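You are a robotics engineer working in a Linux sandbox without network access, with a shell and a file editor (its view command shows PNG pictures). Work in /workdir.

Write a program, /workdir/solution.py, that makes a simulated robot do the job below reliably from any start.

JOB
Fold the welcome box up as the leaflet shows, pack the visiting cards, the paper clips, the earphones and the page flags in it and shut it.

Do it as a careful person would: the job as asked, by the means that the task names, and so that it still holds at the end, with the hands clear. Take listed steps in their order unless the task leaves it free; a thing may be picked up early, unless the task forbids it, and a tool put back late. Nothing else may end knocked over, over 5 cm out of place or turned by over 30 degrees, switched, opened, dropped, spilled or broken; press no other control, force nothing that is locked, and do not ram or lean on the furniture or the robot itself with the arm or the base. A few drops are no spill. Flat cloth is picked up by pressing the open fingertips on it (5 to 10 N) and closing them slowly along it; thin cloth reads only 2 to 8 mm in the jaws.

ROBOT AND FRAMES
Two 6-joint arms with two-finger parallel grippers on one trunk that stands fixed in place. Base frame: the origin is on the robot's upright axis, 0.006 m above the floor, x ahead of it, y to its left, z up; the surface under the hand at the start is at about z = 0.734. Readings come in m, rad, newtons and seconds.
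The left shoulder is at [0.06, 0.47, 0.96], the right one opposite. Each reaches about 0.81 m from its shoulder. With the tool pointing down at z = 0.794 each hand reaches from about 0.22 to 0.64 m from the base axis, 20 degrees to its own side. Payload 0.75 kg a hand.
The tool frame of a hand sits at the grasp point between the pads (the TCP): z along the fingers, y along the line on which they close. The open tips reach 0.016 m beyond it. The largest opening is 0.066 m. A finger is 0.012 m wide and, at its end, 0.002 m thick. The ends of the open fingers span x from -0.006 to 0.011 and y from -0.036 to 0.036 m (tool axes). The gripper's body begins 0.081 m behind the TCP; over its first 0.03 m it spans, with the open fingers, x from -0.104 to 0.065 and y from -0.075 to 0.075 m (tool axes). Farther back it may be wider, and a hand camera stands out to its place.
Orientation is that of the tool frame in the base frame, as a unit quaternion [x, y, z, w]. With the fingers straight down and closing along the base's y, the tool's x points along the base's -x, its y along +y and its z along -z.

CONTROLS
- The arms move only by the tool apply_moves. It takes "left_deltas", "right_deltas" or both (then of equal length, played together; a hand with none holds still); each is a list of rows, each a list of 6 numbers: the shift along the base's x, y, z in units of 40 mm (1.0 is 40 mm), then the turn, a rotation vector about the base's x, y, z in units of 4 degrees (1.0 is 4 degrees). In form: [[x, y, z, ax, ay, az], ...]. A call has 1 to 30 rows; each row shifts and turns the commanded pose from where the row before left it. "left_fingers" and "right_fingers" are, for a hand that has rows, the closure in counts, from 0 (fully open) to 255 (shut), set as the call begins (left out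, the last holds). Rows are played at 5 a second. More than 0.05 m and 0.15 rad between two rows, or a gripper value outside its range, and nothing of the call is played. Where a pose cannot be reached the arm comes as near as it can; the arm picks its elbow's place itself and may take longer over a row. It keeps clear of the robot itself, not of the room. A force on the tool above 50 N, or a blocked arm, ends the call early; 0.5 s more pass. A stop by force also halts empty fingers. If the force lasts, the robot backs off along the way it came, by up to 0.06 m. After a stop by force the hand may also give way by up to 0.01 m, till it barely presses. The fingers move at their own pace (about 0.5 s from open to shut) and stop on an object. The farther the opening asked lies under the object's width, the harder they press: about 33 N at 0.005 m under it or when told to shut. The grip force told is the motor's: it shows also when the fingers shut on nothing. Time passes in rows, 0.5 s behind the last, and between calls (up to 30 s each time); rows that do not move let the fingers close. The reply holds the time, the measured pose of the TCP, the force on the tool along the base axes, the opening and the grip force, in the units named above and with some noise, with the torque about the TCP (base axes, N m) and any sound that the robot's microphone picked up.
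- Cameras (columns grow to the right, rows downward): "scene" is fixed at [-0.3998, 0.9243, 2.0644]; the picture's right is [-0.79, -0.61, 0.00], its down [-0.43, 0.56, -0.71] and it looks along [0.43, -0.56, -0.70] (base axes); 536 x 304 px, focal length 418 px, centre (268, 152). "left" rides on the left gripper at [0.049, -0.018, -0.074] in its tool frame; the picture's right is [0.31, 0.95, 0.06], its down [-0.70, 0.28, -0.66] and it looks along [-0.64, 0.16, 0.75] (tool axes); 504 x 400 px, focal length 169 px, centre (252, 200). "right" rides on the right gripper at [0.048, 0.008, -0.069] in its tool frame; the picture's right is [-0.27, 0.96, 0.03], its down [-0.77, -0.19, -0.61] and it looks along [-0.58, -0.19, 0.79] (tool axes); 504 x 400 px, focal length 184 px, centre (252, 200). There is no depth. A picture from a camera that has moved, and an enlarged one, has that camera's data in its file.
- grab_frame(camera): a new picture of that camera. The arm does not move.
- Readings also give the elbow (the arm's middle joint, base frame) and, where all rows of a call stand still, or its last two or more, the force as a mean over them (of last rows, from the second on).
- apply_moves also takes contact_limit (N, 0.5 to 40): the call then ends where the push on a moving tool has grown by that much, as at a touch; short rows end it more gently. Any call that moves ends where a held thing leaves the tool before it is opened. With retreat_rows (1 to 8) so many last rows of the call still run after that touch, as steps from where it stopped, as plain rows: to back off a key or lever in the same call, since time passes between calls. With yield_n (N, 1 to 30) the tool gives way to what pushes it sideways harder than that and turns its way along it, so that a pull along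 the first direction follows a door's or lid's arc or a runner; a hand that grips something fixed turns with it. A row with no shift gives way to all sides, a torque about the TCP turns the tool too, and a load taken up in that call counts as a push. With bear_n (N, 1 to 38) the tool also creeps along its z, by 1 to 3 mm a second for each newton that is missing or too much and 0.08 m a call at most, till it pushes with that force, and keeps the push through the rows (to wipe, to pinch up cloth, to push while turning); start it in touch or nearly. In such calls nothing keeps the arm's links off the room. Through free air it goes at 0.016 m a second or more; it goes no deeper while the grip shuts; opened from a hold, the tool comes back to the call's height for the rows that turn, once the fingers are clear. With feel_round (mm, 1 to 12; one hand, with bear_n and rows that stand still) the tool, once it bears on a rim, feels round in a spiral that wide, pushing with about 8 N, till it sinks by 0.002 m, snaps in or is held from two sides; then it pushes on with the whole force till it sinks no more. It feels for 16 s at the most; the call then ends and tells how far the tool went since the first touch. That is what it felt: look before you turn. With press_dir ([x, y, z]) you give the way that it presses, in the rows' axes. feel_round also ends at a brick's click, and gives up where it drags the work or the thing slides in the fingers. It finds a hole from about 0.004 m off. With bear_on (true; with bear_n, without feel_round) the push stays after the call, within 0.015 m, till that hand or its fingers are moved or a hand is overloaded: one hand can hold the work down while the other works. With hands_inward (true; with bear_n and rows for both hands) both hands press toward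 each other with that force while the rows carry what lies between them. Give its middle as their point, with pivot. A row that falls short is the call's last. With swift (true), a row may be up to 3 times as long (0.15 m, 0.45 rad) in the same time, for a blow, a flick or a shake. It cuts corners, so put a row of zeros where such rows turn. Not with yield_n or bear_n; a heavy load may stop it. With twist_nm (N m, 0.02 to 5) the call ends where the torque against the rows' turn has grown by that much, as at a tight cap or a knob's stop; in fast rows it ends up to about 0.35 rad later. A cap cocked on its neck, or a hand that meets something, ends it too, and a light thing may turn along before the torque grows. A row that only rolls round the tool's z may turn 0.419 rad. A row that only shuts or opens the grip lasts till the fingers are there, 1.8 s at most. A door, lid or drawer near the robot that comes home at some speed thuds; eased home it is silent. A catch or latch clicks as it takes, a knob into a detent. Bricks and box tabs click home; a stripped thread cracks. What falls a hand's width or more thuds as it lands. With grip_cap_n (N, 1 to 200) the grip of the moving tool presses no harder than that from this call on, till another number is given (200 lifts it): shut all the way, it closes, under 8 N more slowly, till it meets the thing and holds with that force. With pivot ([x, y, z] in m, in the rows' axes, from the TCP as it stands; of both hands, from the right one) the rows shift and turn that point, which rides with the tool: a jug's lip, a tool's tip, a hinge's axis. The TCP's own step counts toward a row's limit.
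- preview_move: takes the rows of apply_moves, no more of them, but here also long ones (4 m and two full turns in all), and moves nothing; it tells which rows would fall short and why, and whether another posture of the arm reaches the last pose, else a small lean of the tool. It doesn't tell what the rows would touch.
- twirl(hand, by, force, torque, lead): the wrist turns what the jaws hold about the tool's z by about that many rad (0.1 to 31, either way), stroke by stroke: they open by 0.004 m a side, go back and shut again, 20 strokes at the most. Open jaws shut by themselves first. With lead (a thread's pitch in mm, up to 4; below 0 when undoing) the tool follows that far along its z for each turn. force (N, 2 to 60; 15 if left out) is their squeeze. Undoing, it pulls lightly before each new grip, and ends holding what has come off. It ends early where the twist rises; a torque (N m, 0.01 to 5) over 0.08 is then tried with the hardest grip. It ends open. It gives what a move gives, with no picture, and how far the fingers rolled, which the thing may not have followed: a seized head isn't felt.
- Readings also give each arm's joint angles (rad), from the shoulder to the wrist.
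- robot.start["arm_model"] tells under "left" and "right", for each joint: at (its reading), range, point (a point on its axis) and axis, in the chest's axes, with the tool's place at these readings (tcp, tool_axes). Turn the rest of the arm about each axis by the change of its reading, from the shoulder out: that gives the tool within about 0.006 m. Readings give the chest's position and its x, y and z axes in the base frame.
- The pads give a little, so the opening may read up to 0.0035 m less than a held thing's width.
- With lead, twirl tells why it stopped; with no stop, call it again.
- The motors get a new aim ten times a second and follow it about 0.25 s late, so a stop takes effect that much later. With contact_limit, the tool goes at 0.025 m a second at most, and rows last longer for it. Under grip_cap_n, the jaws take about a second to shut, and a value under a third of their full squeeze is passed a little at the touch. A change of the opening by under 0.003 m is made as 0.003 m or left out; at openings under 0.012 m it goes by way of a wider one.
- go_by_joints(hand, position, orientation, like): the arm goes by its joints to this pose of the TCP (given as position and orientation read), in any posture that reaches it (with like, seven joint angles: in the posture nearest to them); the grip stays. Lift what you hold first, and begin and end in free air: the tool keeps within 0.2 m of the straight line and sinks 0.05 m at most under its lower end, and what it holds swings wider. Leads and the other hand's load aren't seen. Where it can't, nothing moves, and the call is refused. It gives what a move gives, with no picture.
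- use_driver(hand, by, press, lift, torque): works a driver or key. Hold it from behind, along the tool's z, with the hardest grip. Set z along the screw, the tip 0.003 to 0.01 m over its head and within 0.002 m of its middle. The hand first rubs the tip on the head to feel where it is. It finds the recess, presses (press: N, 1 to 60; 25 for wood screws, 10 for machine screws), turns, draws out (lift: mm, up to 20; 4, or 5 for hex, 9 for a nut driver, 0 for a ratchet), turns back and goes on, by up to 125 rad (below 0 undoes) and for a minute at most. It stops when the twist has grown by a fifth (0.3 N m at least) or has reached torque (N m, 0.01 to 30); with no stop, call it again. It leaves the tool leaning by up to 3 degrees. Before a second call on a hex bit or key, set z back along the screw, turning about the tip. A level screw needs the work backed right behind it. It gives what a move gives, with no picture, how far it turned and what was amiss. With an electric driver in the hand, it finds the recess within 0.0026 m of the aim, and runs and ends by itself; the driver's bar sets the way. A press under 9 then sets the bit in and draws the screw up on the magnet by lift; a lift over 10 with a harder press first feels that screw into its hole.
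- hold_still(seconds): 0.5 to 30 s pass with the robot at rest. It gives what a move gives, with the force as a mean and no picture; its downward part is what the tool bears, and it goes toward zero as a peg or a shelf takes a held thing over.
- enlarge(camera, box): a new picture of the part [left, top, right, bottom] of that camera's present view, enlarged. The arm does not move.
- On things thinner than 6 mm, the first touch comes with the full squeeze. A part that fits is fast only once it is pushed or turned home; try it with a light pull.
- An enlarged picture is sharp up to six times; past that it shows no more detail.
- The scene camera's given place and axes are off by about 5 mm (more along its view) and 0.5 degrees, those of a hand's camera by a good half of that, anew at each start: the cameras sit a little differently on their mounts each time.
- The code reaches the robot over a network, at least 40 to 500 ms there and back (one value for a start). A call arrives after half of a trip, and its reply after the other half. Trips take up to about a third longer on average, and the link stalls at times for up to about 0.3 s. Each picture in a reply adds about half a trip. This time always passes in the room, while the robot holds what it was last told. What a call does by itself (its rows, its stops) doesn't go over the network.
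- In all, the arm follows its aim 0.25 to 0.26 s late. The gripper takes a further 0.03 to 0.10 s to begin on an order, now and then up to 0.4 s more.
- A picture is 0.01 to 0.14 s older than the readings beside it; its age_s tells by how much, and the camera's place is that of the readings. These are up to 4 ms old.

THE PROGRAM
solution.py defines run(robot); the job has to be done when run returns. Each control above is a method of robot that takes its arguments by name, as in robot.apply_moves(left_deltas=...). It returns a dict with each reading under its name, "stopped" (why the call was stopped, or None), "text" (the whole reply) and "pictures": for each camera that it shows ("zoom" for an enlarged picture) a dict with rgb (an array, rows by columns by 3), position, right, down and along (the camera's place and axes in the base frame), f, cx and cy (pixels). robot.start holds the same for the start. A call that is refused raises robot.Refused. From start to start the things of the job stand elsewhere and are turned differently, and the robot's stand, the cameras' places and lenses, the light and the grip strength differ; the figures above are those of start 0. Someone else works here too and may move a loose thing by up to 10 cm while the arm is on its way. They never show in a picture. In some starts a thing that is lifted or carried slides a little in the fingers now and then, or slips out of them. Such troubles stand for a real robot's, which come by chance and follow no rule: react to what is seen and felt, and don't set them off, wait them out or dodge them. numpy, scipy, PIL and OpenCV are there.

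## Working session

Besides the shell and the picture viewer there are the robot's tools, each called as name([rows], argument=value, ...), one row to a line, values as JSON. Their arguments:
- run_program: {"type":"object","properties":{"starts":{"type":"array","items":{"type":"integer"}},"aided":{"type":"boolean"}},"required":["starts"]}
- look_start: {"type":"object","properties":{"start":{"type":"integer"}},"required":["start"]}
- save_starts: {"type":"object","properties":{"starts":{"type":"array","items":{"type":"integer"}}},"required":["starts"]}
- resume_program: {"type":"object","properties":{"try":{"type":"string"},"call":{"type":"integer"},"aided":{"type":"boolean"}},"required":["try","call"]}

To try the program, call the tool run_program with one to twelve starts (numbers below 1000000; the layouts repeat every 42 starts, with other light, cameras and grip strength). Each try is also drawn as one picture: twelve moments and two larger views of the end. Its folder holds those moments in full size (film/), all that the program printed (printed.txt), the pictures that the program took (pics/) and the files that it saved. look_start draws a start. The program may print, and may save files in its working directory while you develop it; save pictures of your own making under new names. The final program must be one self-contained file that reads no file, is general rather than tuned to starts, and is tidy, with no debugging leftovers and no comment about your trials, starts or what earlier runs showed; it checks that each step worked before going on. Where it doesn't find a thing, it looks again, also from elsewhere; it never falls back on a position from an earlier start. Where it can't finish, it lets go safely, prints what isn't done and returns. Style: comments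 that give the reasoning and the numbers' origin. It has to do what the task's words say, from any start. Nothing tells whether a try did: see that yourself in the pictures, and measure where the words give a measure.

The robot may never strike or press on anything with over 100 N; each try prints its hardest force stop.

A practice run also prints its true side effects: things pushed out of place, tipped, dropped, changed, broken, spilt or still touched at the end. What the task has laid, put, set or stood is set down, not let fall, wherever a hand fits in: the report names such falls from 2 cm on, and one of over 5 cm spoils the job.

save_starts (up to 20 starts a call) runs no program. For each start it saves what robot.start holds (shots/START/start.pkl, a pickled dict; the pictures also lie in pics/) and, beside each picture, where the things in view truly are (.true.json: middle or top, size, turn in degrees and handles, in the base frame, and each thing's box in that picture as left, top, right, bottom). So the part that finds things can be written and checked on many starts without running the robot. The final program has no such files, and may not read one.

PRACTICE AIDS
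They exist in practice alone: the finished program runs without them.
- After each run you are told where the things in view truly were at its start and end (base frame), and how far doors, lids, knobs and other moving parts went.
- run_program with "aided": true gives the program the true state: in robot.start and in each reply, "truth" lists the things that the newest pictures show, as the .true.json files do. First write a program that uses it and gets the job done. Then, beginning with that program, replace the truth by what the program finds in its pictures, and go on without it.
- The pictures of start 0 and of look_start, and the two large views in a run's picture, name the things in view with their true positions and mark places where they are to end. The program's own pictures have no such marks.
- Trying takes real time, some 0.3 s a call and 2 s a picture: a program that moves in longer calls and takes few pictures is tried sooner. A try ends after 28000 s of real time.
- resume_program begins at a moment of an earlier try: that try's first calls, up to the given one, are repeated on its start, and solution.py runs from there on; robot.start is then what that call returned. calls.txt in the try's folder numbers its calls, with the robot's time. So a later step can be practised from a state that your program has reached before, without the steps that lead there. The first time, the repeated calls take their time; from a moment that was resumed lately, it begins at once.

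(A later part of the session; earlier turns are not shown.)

```bash
cd /workdir && ls && wc -l src/*.py dev/*.py
```

```text
dev
fing.pkl
fr.pkl
l.sh
log.pkl
mk.sh
mont.py
p.sh
pics
runs
shots
solution.py
src
start0
state.pkl
v.sh
  342 src/a_motion.py
  220 src/b_vision.py
  167 src/c_fold.py
   60 dev/calfit.py
   39 dev/calmodel.py
   11 dev/calq.py
   26 dev/col.py
   15 dev/dry.py
   10 dev/e1.py
   14 dev/e2.py
   20 dev/e_cal.py
   20 dev/e_fr.py
   12 dev/e_shut.py
   19 dev/env.py
   23 dev/fr.py
   12 dev/geom.py
  126 dev/harness.py
   18 dev/lay.py
   87 dev/lib0.py
  182 dev/lib1.py
   68 dev/steps.py
   18 dev/stiff.py
   10 dev/t1.py
   14 dev/util.py
 1533 total
```

```bash
cd /workdir && cat src/a_motion.py
```

```text
from collections import namedtuple

import cv2
import numpy as np
from scipy import ndimage, optimize
from scipy.spatial.transform import Rotation

# ======================================================================== geometry
# Lengths are in mm, angles in degrees and forces in N; only joint angles are in rad.

EX, EY, EZ = np.eye(3)
ZERO = np.zeros(3)
norm = np.linalg.norm


class Trouble(Exception):
    """A step has not worked."""


def unit(vector):
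    return np.asarray(vector, float) / norm(vector)


def sin(degrees):
    return np.sin(np.radians(degrees))


def cos(degrees):
    return np.cos(np.radians(degrees))


def spin(vector):
    """The matrix of a rotation vector (rad)."""
    return cv2.Rodrigues(np.asarray(vector, float))[0]


def spin_of(matrix):
    return Rotation.from_matrix(matrix).as_rotvec()


def turn(axis, degrees):
    return spin(unit(axis) * np.radians(degrees))


def tool(heading, lean_x=0.0, lean_y=0.0):
    """Tool axes: fingers down, tool x toward `heading`, then the hand leaned toward +y and +x."""
    return turn(EY, lean_x) @ turn(EX, -lean_y) @ turn(EZ, heading) @ np.diag([1.0, -1.0, -1.0])


class Frame:
    """A level frame. With `hand` = -1 it is a mirror image, so one set of moves serves both ways round."""

    def __init__(self, origin=ZERO, yaw=0.0, hand=1):
        self.origin, self.yaw, self.hand = np.array(origin, float), yaw, hand
        self.mirror = np.diag([1.0, hand, 1.0])
        self.axes = turn(EZ, yaw) @ self.mirror

    def to_base(self, points):
        return self.origin + np.asarray(points, float) @ self.axes.T

    def from_base(self, points):
        return (points - self.origin) @ self.axes

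    def moved(self, x, y, yaw=0.0):
        return Frame(self.to_base([x, y, 0.0]), self.yaw + self.hand * yaw, self.hand)


# ======================================================================== the arms

# Link lengths and joint ranges as in robot.start["arm_model"]; the two arms are mirror images.
SHOULDER = np.array([60.0, -470.0, 960.0])
UPPER_ARM, FOREARM, HAND = np.array([60.0, 0.0, 300.0]), 300.0, 199.7
# Each joint acts as a spring (N m / rad) with dry friction. SAG is how far the arm's weight pulls a
# joint from its command (rad / N m), FRICTION how far the command must lead before the joint moves
# (rad, plus a part that grows with the load). All are the slopes of reading against command.
STIFFNESS = np.array([80.0, 265.0, 227.0, 78.0, 37.0, 10.4])
SAG = np.array([0.0, 2.25, 2.7, 24.0, 10.0, 0.0]) / 1000
FRICTION = np.array([5.2, 3.0, 4.0, 2.1, 1.8, 4.9]) / 1000
LOAD_FRICTION = np.array([0.0, 1.2, 1.2, 0.0, 0.0, 0.0]) / 1000
WIDE = 66.0                   # the largest opening
TIPS = (2.0, 0.0, 16.0)       # the middle between the fingertips, in tool axes


class Posture:
    """Forward kinematics of one arm (side +1 is the left), with the torques of its own weight."""

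    def __init__(self, side, q):
        waist = spin(EZ * q[0])
        upper = waist @ spin(EY * q[1])
        fore = upper @ spin(EY * (q[2] - np.pi / 2))
        rolled = fore @ spin(EX * q[3])
        bent = rolled @ spin(EY * q[4])
        elbow = SHOULDER + upper @ UPPER_ARM
        wrist = elbow + FOREARM * fore[:, 0]
        tcp = wrist + HAND * bent[:, 0]
        mirror = np.diag([1.0, -side, 1.0])
        self.tcp = mirror @ tcp
        self.axes = mirror @ bent @ spin(EX * q[5]) @ spin(EY * np.pi / 2) @ mirror
        self.joint_axes = -side * np.array([EZ, waist[:, 1], waist[:, 1], fore[:, 0], rolled[:, 1], bent[:, 0]]) @ mirror
        self.joint_points = np.array([SHOULDER, SHOULDER, elbow, wrist, wrist, wrist]) @ mirror
        # Upper arm, forearm and hand as point masses (kg); each loads the joints before it.
        masses = (((SHOULDER + elbow) / 2, 0.8, 2), (elbow + 0.45 * (wrist - elbow), 1.1, 3), (wrist + 0.42 * (tcp - wrist), 0.8, 6))
        self.weight = sum(-9.81 * kg * self.levers(mirror @ at)[:, 2] * (np.arange(6) < joints) for at, kg, joints in masses)

    def levers(self, point):
        """How `point` moves for a turn of each joint (m / rad), and so each joint's torque per N there."""
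        return np.cross(self.joint_axes, point - self.joint_points) / 1000


def joint_angles(side, tcp, axes):
    """Inverse kinematics with the elbow up and the wrist bent down; None if out of reach."""
    mirror = np.diag([1.0, -side, 1.0])
    axes = mirror @ axes @ mirror
    wrist = mirror @ tcp - HAND * axes[:, 2] - SHOULDER
    a, b, d = norm(UPPER_ARM), FOREARM, norm(wrist)
    if not abs(a - b) < d < a + b:
        return None
    waist, rise = np.arctan2(wrist[1], wrist[0]), np.arcsin(wrist[2] / d)
    shoulder = np.arctan2(UPPER_ARM[2], UPPER_ARM[0]) - rise - np.arccos((a * a + d * d - b * b) / (2 * a * d))
    slope = rise - np.arccos((b * b + d * d - a * a) / (2 * b * d))
    m = (spin(EZ * waist) @ spin(-EY * slope)).T @ axes @ spin(-EY * np.pi / 2)
    return np.array([waist, shoulder, np.pi / 2 - slope - shoulder,
                     np.arctan2(m[1, 0], -m[2, 0]), np.arccos(min(m[0, 0], 1.0)), np.arctan2(m[0, 1], m[0, 2])])


# A place on a path, in the box's frame: the tool point `tip` is to be at `point` and to press with `force`.
Aim = namedtuple('Aim', 'point axes tip force', defaults=(TIPS, ZERO))


class Arm:
    """One arm: where it truly is, and which commands take it to an aim with a given force.

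    The joints are too soft to be told a pose and believed. Every command is therefore the wanted
    joint angles plus the stretch that weight, friction and the wanted force will take from them.
    """

    def __init__(self, rig, name, side):
        self.rig, self.name, self.side = rig, name, side
        # Errors of the readings, found by calibrate(): joint zeros (rad), the joints' unread give
        # under load (rad / N m), the shoulder's place (mm), and the camera's seat (mm, rad).
        self.zero, self.give, self.shift, self.seat = np.zeros(6), np.zeros(6), np.zeros(3), np.zeros(6)
        self.read(rig.robot.start)
        self.sent = self.resting_command()[0], tool(180)     # it starts with a command to point straight down
        self.tip, self.way = np.array(TIPS), np.zeros(6)
        self.aim_here()

    def read(self, reply):
        self.reading = 1000 * np.array(reply[self.name + '_position']), Rotation.from_quat(reply[self.name + '_orientation']).as_matrix()
        self.opening = 1000 * reply[self.name + '_opening']
        # The pose is read more finely than the joints, so the joints are taken from it where they agree.
        coarse, fine = np.delete(reply[self.name + '_joint angles'], 2), joint_angles(self.side, *self.reading)
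        self.q = fine if fine is not None and abs(fine - coarse).max() < 0.1 else coarse

    def true_pose(self, q=None):
        q = self.q if q is None else q
        posture = Posture(self.side, q + self.zero + self.give * Posture(self.side, q).weight)
        return posture.tcp + self.shift, posture.axes

    def resting_command(self):
        """The command under which the arm stays where it is, as at the start and after a stop."""
        posture = Posture(self.side, self.q - SAG * Posture(self.side, self.q).weight)
        return posture.tcp, posture.axes

    def aim_here(self):
        (self.tcp, self.axes), self.force, self.q_aim = self.true_pose(), ZERO, self.q

    def where(self, tip=None):
        """The true place of a tool point (the last one aimed with, if left out) in the box's frame."""
        tcp, axes = self.true_pose()
        return self.rig.frame.from_base(tcp + axes @ (self.tip if tip is None else tip))

    def aim(self):
        frame = self.rig.frame
        return Aim(frame.from_base(self.tcp + self.axes @ self.tip), frame.axes.T @ self.axes @ frame.mirror, self.tip, self.force @ frame.axes)

    def command(self, way=1.0):
        """The pose to send so that the arm comes to its aim; `way` scales the lead against friction."""
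        posture = Posture(self.side, self.q_aim)
        friction = (FRICTION + LOAD_FRICTION * abs(posture.weight)) * self.way * way
        push = posture.levers(posture.tcp + posture.axes @ self.tip) @ self.force / STIFFNESS
        stretched = Posture(self.side, self.q_aim - SAG * posture.weight + friction + push)
        return stretched.tcp, stretched.axes

    def follow(self, aims, step=30.0, opening=None):
        self.rig.follow({self: aims}, step, {} if opening is None else {self: opening})

    def leg(self, aim, step):
        """The straight way to an aim: how many rows it needs, and a function that aims at a part of it."""
        frame, self.tip = self.rig.frame, np.array(aim.tip, float)
        point, axes, force = self.tcp + self.axes @ self.tip, self.axes, self.force
        shift, change = frame.to_base(aim.point) - point, frame.axes @ aim.force - force
        swing = spin_of(frame.axes @ aim.axes @ frame.mirror @ axes.T)
        # 0.1 rad and 3 N a row leave room under the robot's limits for the added stretch.
        rows = int(np.ceil(max(norm(shift) / step, norm(swing) / 0.1, norm(change) / 3.0, 1)))
        return rows, lambda part: self.set_aim(point + part * shift, spin(part * swing) @ axes, force + part * change)

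    def set_aim(self, point, axes, force):
        tcp = point - axes @ self.tip
        q = joint_angles(self.side, tcp - self.shift, axes)
        if q is None:
            raise Trouble('the %s arm cannot reach that far' % self.name)
        q = q - self.zero - self.give * Posture(self.side, q).weight
        # The lead against friction changes sides once a joint has gone back by an encoder step (1.5 mrad).
        self.way = np.clip(self.way + (q - self.q_aim) / 0.0008, -1, 1)
        self.tcp, self.axes, self.force, self.q_aim = tcp, axes, force, q

    def go(self, axes, *points, tip=TIPS, force=ZERO, **options):
        self.follow([Aim(point, axes, tip, force) for point in points], **options)

    def nudge(self, *shifts, force=None, **options):
        """Goes through shifts that count from the present aim."""
        aim = self.aim()
        force = aim.force if force is None else force
        self.follow([aim._replace(point=aim.point + shift, force=force) for shift in shifts], **options)

    def settle(self):
        """In free air: shakes the friction out of the joints and trims away the error that is left.

        The robot's own commanded pose cannot be read, and it creeps by a mm or so in every long move.
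        """
        for _ in range(4):
            self.way = np.where(self.way < 0, -1.0, 1.0)
            self.rig.play({self: [self.command(way) for way in (-0.9, -0.9, 1.0, 1.0)]})
            wanted = Posture(self.side, self.q_aim)
            miss, twist = self.reading[0] - wanted.tcp, spin_of(self.reading[1] @ wanted.axes.T)
            # About 1 mm of a miss is the grain of encoders and motors, so small misses are trimmed by half only.
            gain = 0.5 if norm(miss) < 4 else 0.9
            self.sent = self.sent[0] + gain * miss, spin(0.5 * twist) @ self.sent[1]
            if norm(miss) < 2:
                break

    def touch(self, direction=-EZ, reach=8.0):
        """From about 6 mm before a surface, goes on until the tip stays behind its aim; tells whether it did."""
        direction = unit(direction)
        self.nudge(9 * direction, step=2.0)
        for _ in range(int(reach / 2)):
            if (self.aim().point - self.where()) @ direction > 2.0:
                return True
            self.nudge(2 * direction, step=1.0)
        return False

    def press(self, force):
        """Presses with this force from where the tip is."""
        self.nudge(self.where() - self.aim().point, force=np.array(force, float))

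    def give_way(self, directions, limit=12.0):
        """Lets the aim follow the tip along these directions, so that the force there is the one asked."""
        free, gone = np.array([unit(d) for d in directions]), ZERO
        for _ in range(7):
            lag = free.T @ free @ (self.where() - self.aim().point)
            gone = gone + lag
            if norm(lag) < 0.7 or norm(gone) > limit:
                break
            self.nudge(lag)
        return norm(gone) <= limit

    def insist(self, directions, most, within=1.5):
        """Raises the force along these directions, to `most` at most, until the tip is at its aim."""
        free = np.array([unit(d) for d in directions])
        for _ in range(6):
            aim = self.aim()
            miss = free @ (aim.point - self.where())
            if norm(miss) < within:
                return True
            levers = Posture(self.side, self.q_aim).levers(self.tcp + self.axes @ self.tip) @ self.rig.frame.axes
            more = free @ np.linalg.inv(levers.T @ (levers / STIFFNESS[:, None])) @ free.T @ miss / 1000
            # Less than 1 N more is lost in friction; more than 3 N at once may overshoot.
            old = free @ aim.force
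            new = old + more * np.clip(norm(more), 1.0, 3.0) / norm(more)
            if norm(new) > most:
                if norm(old) > most - 0.1:
                    break
                new *= most / norm(new)
            self.nudge(ZERO, force=aim.force + free.T @ (new - old))
        return False


class Rig:
    """The robot: both arms, the frame that they work in, and the arm that holds the box down."""

    def __init__(self, robot):
        self.robot, self.frame, self.holder, self.sounds = robot, Frame(), None, []
        self.arms = Arm(self, 'left', 1), Arm(self, 'right', -1)

    def take(self, reply):
        for arm in self.arms:
            arm.read(reply)
        for line in reply['text'].splitlines():
            if line.startswith('heard:'):
                self.sounds += line[6:].replace(',', ' ').split()

    def wait(self, seconds):
        self.take(self.robot.hold_still(seconds=seconds))

    def follow(self, paths, step=30.0, openings=None):
        """Takes some arms through equally many aims each, together, `step` mm a row at most."""
        rows = {arm: [] for arm in [*paths, self.holder] if arm}
        for aims in zip(*paths.values()):
            legs = [arm.leg(aim, step) for arm, aim in zip(paths, aims)]
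            count = max(length for length, _ in legs)
            for part in np.arange(1, count + 1) / count:
                for _, aim_at in legs:
                    aim_at(part)
                if self.holder and self.holder not in paths:
                    # The holding arm is as soft as the pushing one: it has to push back, or the box wanders.
                    self.holder.force = np.append(-0.8 * next(iter(paths)).force[:2], self.holder.force[2])
                for arm in rows:
                    rows[arm].append(arm.command())
        self.play(rows, openings)

    def play(self, rows, openings=None):
        """Sends a list of commanded poses for each of some arms, 30 rows a call."""
        fingers = {arm.name + '_fingers': int(round(255 * (1 - np.clip(width / WIDE, 0, 1)))) for arm, width in (openings or {}).items()}
        poses, restarts = list(zip(*rows.values())), 0
        while poses:
            steps, reached = [], []
            while len(reached) < len(poses) and len(steps) < 30:
                goal = poses[len(reached)]
                moves = [(tcp - arm.sent[0], spin_of(axes @ arm.sent[1].T)) for arm, (tcp, axes) in zip(rows, goal)]
                # A row may be 50 mm and 0.15 rad long; a longer way is gone in parts.
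                parts = np.ceil(max(max(norm(shift) / 48, norm(swing) / 0.145, 1) for shift, swing in moves))
                steps.append([np.append(shift / 40, np.degrees(swing) / 4) / parts for shift, swing in moves])
                for arm, (shift, swing) in zip(rows, moves):
                    arm.sent = arm.sent[0] + shift / parts, spin(swing / parts) @ arm.sent[1]
                if parts == 1:
                    reached.append(len(steps))
            deltas = {arm.name + '_deltas': [step[i].tolist() for step in steps] for i, arm in enumerate(rows)}
            reply = self.robot.apply_moves(**deltas, **fingers)
            self.take(reply)
            done, stop = len(reached), reply['stopped']
            if stop:
                for arm in rows:
                    arm.sent = arm.resting_command()
                restarts += 1
                if 'left the tool' not in stop or restarts > 4:
                    for arm in rows:
                        arm.aim_here()
                    raise Trouble(stop)
                # Card that springs from between the fingers also counts as a lost load: just go on.
                row = int(stop.split('row ')[1].split()[0])
                done = sum(end < row for end in reached)
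            poses = poses[done:]
```

```bash
cd /workdir && cat src/b_vision.py
```

```text
# ======================================================================== the blank
# The box's frame: origin on the table under the middle of the base, +y toward the lid, +x away from the robot.

CARD = 3.0      # thickness
# A panel of the flat blank hangs on `parent` by a crease that lies `crease` mm out along `out`.
# The outlines are measured from pictures of the blank, rectified to the table.
Panel = namedtuple('Panel', 'parent out crease outline')


def both_halves(*half):
    return [*half, *[(-x, y) for x, y in half[::-1]]]


def blank():
    panels = {
        'base': Panel(None, EY, 0.0, both_halves((86.5, -81.6), (86.5, 81.5))),
        'front wall': Panel('base', -EY, 81.6, both_halves((88.5, -130.9), (88.5, -81.6))),
        'wall top': Panel('front wall', -EY, 130.9, both_halves((84.0, -137.4), (84.0, -130.9))),
        'inner wall': Panel('wall top', -EY, 137.4, both_halves((81.0, -184.3), (84.0, -137.4))),
        'back wall': Panel('base', EY, 81.5, both_halves((86.7, 81.5), (86.7, 130.6))),
        'lid': Panel('back wall', EY, 130.6, both_halves((82.8, 130.6), (82.8, 283.5))),
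        'flap': Panel('lid', EY, 283.5, both_halves((77.0, 283.5), (65.2, 325.5)))}
    paired = {
        'side': Panel('base', EX, 86.5, [(86.5, -79), (135.8, -79), (135.8, 79), (86.5, 79)]),
        'front ear': Panel('side', -EY, 78.0, [(90.2, -78), (90.2, -138), (123.5, -138), (133.8, -118), (133.8, -78)]),
        'back ear': Panel('side', EY, 78.0, [(90.2, 78), (90.2, 134.7), (123.5, 134.7), (133.8, 114.7), (133.8, 78)]),
        'tab': Panel('inner wall', -EY, 184.3, [(30, -184.3), (32, -187.3), (62.5, -187.3), (65.5, -184.3)]),
        'wing': Panel('lid', EX, 82.0, [(82, 137.5), (90, 139), (98, 144.7), (107.3, 154.6), (115.2, 166.5),
                                        (123.3, 183), (123.3, 262), (82, 278.4)])}
    for name, (parent, out, crease, outline) in paired.items():
        for side in (1, -1):      # far and near
            panels[name, side] = Panel((parent, side) if parent in paired else parent, out * [side, 1, 1], crease,
                                       [(side * x, y) for x, y in outline])
    return {name: panel._replace(outline=np.pad(panel.outline, ((0, 0), (0, 1)))) for name, panel in panels.items()}


def rim_of(outline, step=5.0):
    """Points along a convex outline, and the way out of it at each."""
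    points, normals = [], []
    for a, b in zip(outline, np.roll(outline, -1, axis=0)):
        count, normal = int(norm(b - a) / step), unit(np.cross(b - a, EZ))
        points += [a + (b - a) * (i + 0.5) / count for i in range(count)]
        normals += [normal * np.sign(normal @ (a - outline.mean(0)))] * count
    return np.array(points), np.array(normals)


def face_of(outline, step=15.0):
    """A grid of points inside an outline."""
    grid = [(x, y, 0.0) for x in np.arange(-135 + step / 2, 135, step) for y in np.arange(-178, 325, step)]
    return np.reshape([p for p in grid if cv2.pointPolygonTest(np.float32(outline[:, :2]), p[:2], False) > 0], (-1, 3))


BLANK = blank()
RIMS = {name: rim_of(panel.outline) for name, panel in BLANK.items()}
FACES = {name: face_of(panel.outline) for name, panel in BLANK.items()}


def folded(angles, points):
    """Where each panel's points get to when the creases are bent by `angles`; z counts from the card's middle."""
    poses = {None: (np.eye(3), CARD / 2 * EZ)}
    for name, panel in BLANK.items():
        axes, origin = poses[panel.parent]
        if angles.get(name):
            bend, pivot = turn(np.cross(panel.out, EZ), angles[name]), panel.crease * panel.out
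            axes, origin = axes @ bend, origin + axes @ (pivot - bend @ pivot)
        poses[name] = axes, origin
    return np.concatenate([own @ poses[name][0].T + poses[name][1] for name, own in points.items()], axis=-2)


# ======================================================================== seeing

def white_of(picture):
    """A camera's colour cast: the table and the walls are nearly grey, and they are the palest things in view."""
    colours = picture['rgb'].reshape(-1, 3) + 3.0
    white = np.median(colours[colours.min(1) >= np.percentile(colours.min(1), 75)], axis=0)
    return white / white[1]


class View:
    """A picture, freed of its colour cast, and the true place of its camera."""

    def __init__(self, picture, white, arm=None):
        self.colour = cv2.GaussianBlur(np.float32((picture['rgb'] + 3.0) / white), (0, 0), 0.7)
        self.colour /= np.percentile(self.colour[..., 0], 85)       # the table, or the card, comes to about 1
        self.focal, self.centre = picture['f'], np.array([picture['cx'], picture['cy']]) - 0.5
        self.place, self.axes = 1000 * np.array(picture['position']), np.transpose([picture[k] for k in ('right', 'down', 'along')])
        self.arm = arm
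        if arm:
            tcp, axes = arm.reading
            self.q, self.mount = arm.q, ((self.place - tcp) @ axes, axes.T @ self.axes)
            self.correct()

    def correct(self):
        tcp, axes = self.arm.true_pose(self.q)
        self.place, self.axes = tcp + axes @ (self.mount[0] + self.arm.seat[:3]), axes @ spin(self.arm.seat[3:]) @ self.mount[1]

    def depth(self, points):
        return (points - self.place) @ self.axes[:, 2]

    def pixels(self, points):
        seen = (points - self.place) @ self.axes
        return self.centre + self.focal * seen[..., :2] / np.maximum(seen[..., 2:], 1.0)

    def card(self):
        """+1 where the picture shows brown card, -1 where it shows something else, 0 where it is dark (an arm)."""
        red, green, blue = np.log(cv2.GaussianBlur(self.colour, (0, 0), 1.0)).transpose(2, 0, 1)
        # Against the table, the card has 9 to 21 % more red than green and 16 to 46 % more green than blue.
        brown = (red - blue > 0.17) & (red - green > 0.03) & (red - green < 0.4)
        return np.float32(np.where(brown, 1.0 * (red > -1.0), -1.0 * (red > -0.75)))


def sample(image, pixels):
    """The image at a 2-D array of pixels; 0 outside it."""
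    return cv2.remap(image, np.float32(np.clip(pixels, -9, 9999)), None, cv2.INTER_LINEAR)


def search(score, middle, span, count=4000):
    """The best place within middle +- span, by ever finer random trials round the best so far."""
    rng, span = np.random.default_rng(0), np.array(span, float)
    trials = middle + span * rng.uniform(-1, 1, (count, len(span)))
    jitter = span / count ** (1 / len(span))
    for kept in (40, 20, 10):
        best = trials[np.argsort(-score(trials))[:kept]]
        trials = np.vstack([best, best.repeat(1000 // kept, axis=0) + jitter * rng.normal(size=(1000, len(span)))])
        trials, jitter = np.clip(trials, middle - span, middle + span), jitter / 2
    scores = score(trials)
    return trials[scores.argmax()], scores.max()


def placed(points, poses):
    """Points (or one set for each pose) laid at each of some level poses (x, y, yaw)."""
    x, y, yaw = poses.T[:3, :, None]
    u, v, z = np.moveaxis(points, -1, 0)
    return np.stack(np.broadcast_arrays(x + cos(yaw) * u - sin(yaw) * v, y + sin(yaw) * u + cos(yaw) * v, z), axis=-1)


def locate_box(views, frame, angles, span, count=4000):
    """Roughly, the frame in which the box covers most card and least else, and the net share that is card."""
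    points, masks = folded(angles, FACES), [view.card() for view in views]

    def score(poses):
        laid = frame.to_base(placed(points, poses))
        return sum(sample(mask, view.pixels(laid)).mean(1) for view, mask in zip(views, masks)) / len(views)

    pose, share = search(score, ZERO, span, count)
    return frame.moved(*pose), share


def card_edges(view, rim, reach):
    """Looks across the box's expected silhouette for the step from card to table.

    `rim` holds each rim point on the card's upper and lower face, a little along the edge and a little inward.
    Gives which points were found, on which face, where in the picture, and the picture's way across the edge.
    """
    upper, lower, ahead, inward = view.pixels(rim)
    along = (ahead - upper) / np.maximum(norm(ahead - upper, axis=1), 1e-9)[:, None]
    across = along[:, ::-1] * [1, -1]
    across *= np.sign(((upper - inward) * across).sum(1))[:, None]
    face = (((lower - upper) * across).sum(1) > 0).astype(int)
    expected, in_front = np.where(face[:, None], lower, upper), view.depth(rim[0]) > 30
    covered, first = np.zeros(view.colour.shape[:2], np.float32), 0
    for points, _ in RIMS.values():
        own = np.flatnonzero(in_front[first:first + len(points)]) + first
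        first += len(points)
        if len(own):
            cv2.fillConvexPoly(covered, cv2.convexHull(np.int32(np.round(np.vstack([upper[own], lower[own]])))), 1.0)
    free = np.flatnonzero(in_front & (sample(covered, (expected + 2.5 * across)[None])[0] < 0.5))
    # Profiles in half pixels, with 3 pixels more at each end to judge the colours on both sides.
    reach = np.clip(reach * view.focal / view.depth(rim[0, free]), 2, 40)[:, None]
    offsets = np.arange(-43, 43.1, 0.5)
    profile = sum(sample(view.colour, (expected + k * along)[free, None] + offsets[:, None] * across[free, None]) for k in (-1, 0, 1)) / 3
    brown, light = np.log((profile[..., 0] + 0.01) / (profile[..., 2] + 0.01)), ndimage.minimum_filter1d(profile[..., 0], 13)
    slope = -ndimage.gaussian_filter1d(brown, 1.5, order=1)
    inside, outside = np.roll(brown, 6, axis=1), np.roll(brown, -6, axis=1)
    fitting = (inside - outside > 0.15) & (inside > 0.17) & (inside < 1.0) & (abs(outside) < 0.2) & (light > 0.33) & (abs(offsets) <= reach)
    merit = slope * fitting * np.exp(-0.5 * (offsets / reach) ** 2)
    rows = np.flatnonzero(merit.max(1) > 0.005)
    peak, found = merit[rows].argmax(1), free[rows]
    before, top, after = (slope[rows, peak + k] for k in (-1, 0, 1))
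    offset = offsets[peak] + 0.5 * np.clip((before - after) / (2 * (before - 2 * top + after) - 1e-9), -1, 1)
    return found, face[found], expected[found] + offset[:, None] * across[found], across[found]


# The rim points as card_edges() wants them.
RIM_MARKS = {name: np.array([points + CARD / 2 * EZ, points - CARD / 2 * EZ, points + CARD / 2 * EZ + np.cross(EZ, normals),
                             points + CARD / 2 * EZ - normals]) for name, (points, normals) in RIMS.items()}
Fit = namedtuple('Fit', 'shift swing angles covariance points share')


def fit_box(view, frame, angles, spread, loose=(), reaches=(12, 8, 5, 3, 2)):
    """Fits the box's silhouette to a picture: its shift and turn (rad) in `frame`, and the `loose` creases.

    `spread` is how far each of these may be expected to be off.
    """
    spread = np.array(spread, float)

    def bent(x):
        return {**angles, **{name: angles.get(name, 0) + more for name, more in zip(loose, x[6:])}}

    def rim(x):
        return frame.to_base(folded(bent(x), RIM_MARKS) @ spin(x[3:6]).T + x[:3])

    x = np.zeros(len(spread))
    for reach in reaches:
        found, face, seen, across = card_edges(view, rim(x), reach)
        scale = view.depth(rim(x)[0, found]) / view.focal

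        def misses(x):
            return ((view.pixels(rim(x)[face, found]) - seen) * across).sum(1) * scale

        slopes = np.transpose([(misses(x + step) - misses(x)) / step.sum() for step in np.diag(spread / 1000)])
        for _ in range(3):      # Gauss-Newton steps in which far-off points count for little
            miss = misses(x)
            weighted = slopes.T / ((reach / 4) ** 2 + miss ** 2)
            covariance = np.linalg.inv(weighted @ slopes + np.diag(spread ** -2))
            x = x - covariance @ (weighted @ miss + x / spread ** 2)
    near = abs(misses(x)) < 1.5
    return Fit(x[:3], x[3:6], bent(x), covariance, near.sum(), near.sum() / max(len(near), 1))
```

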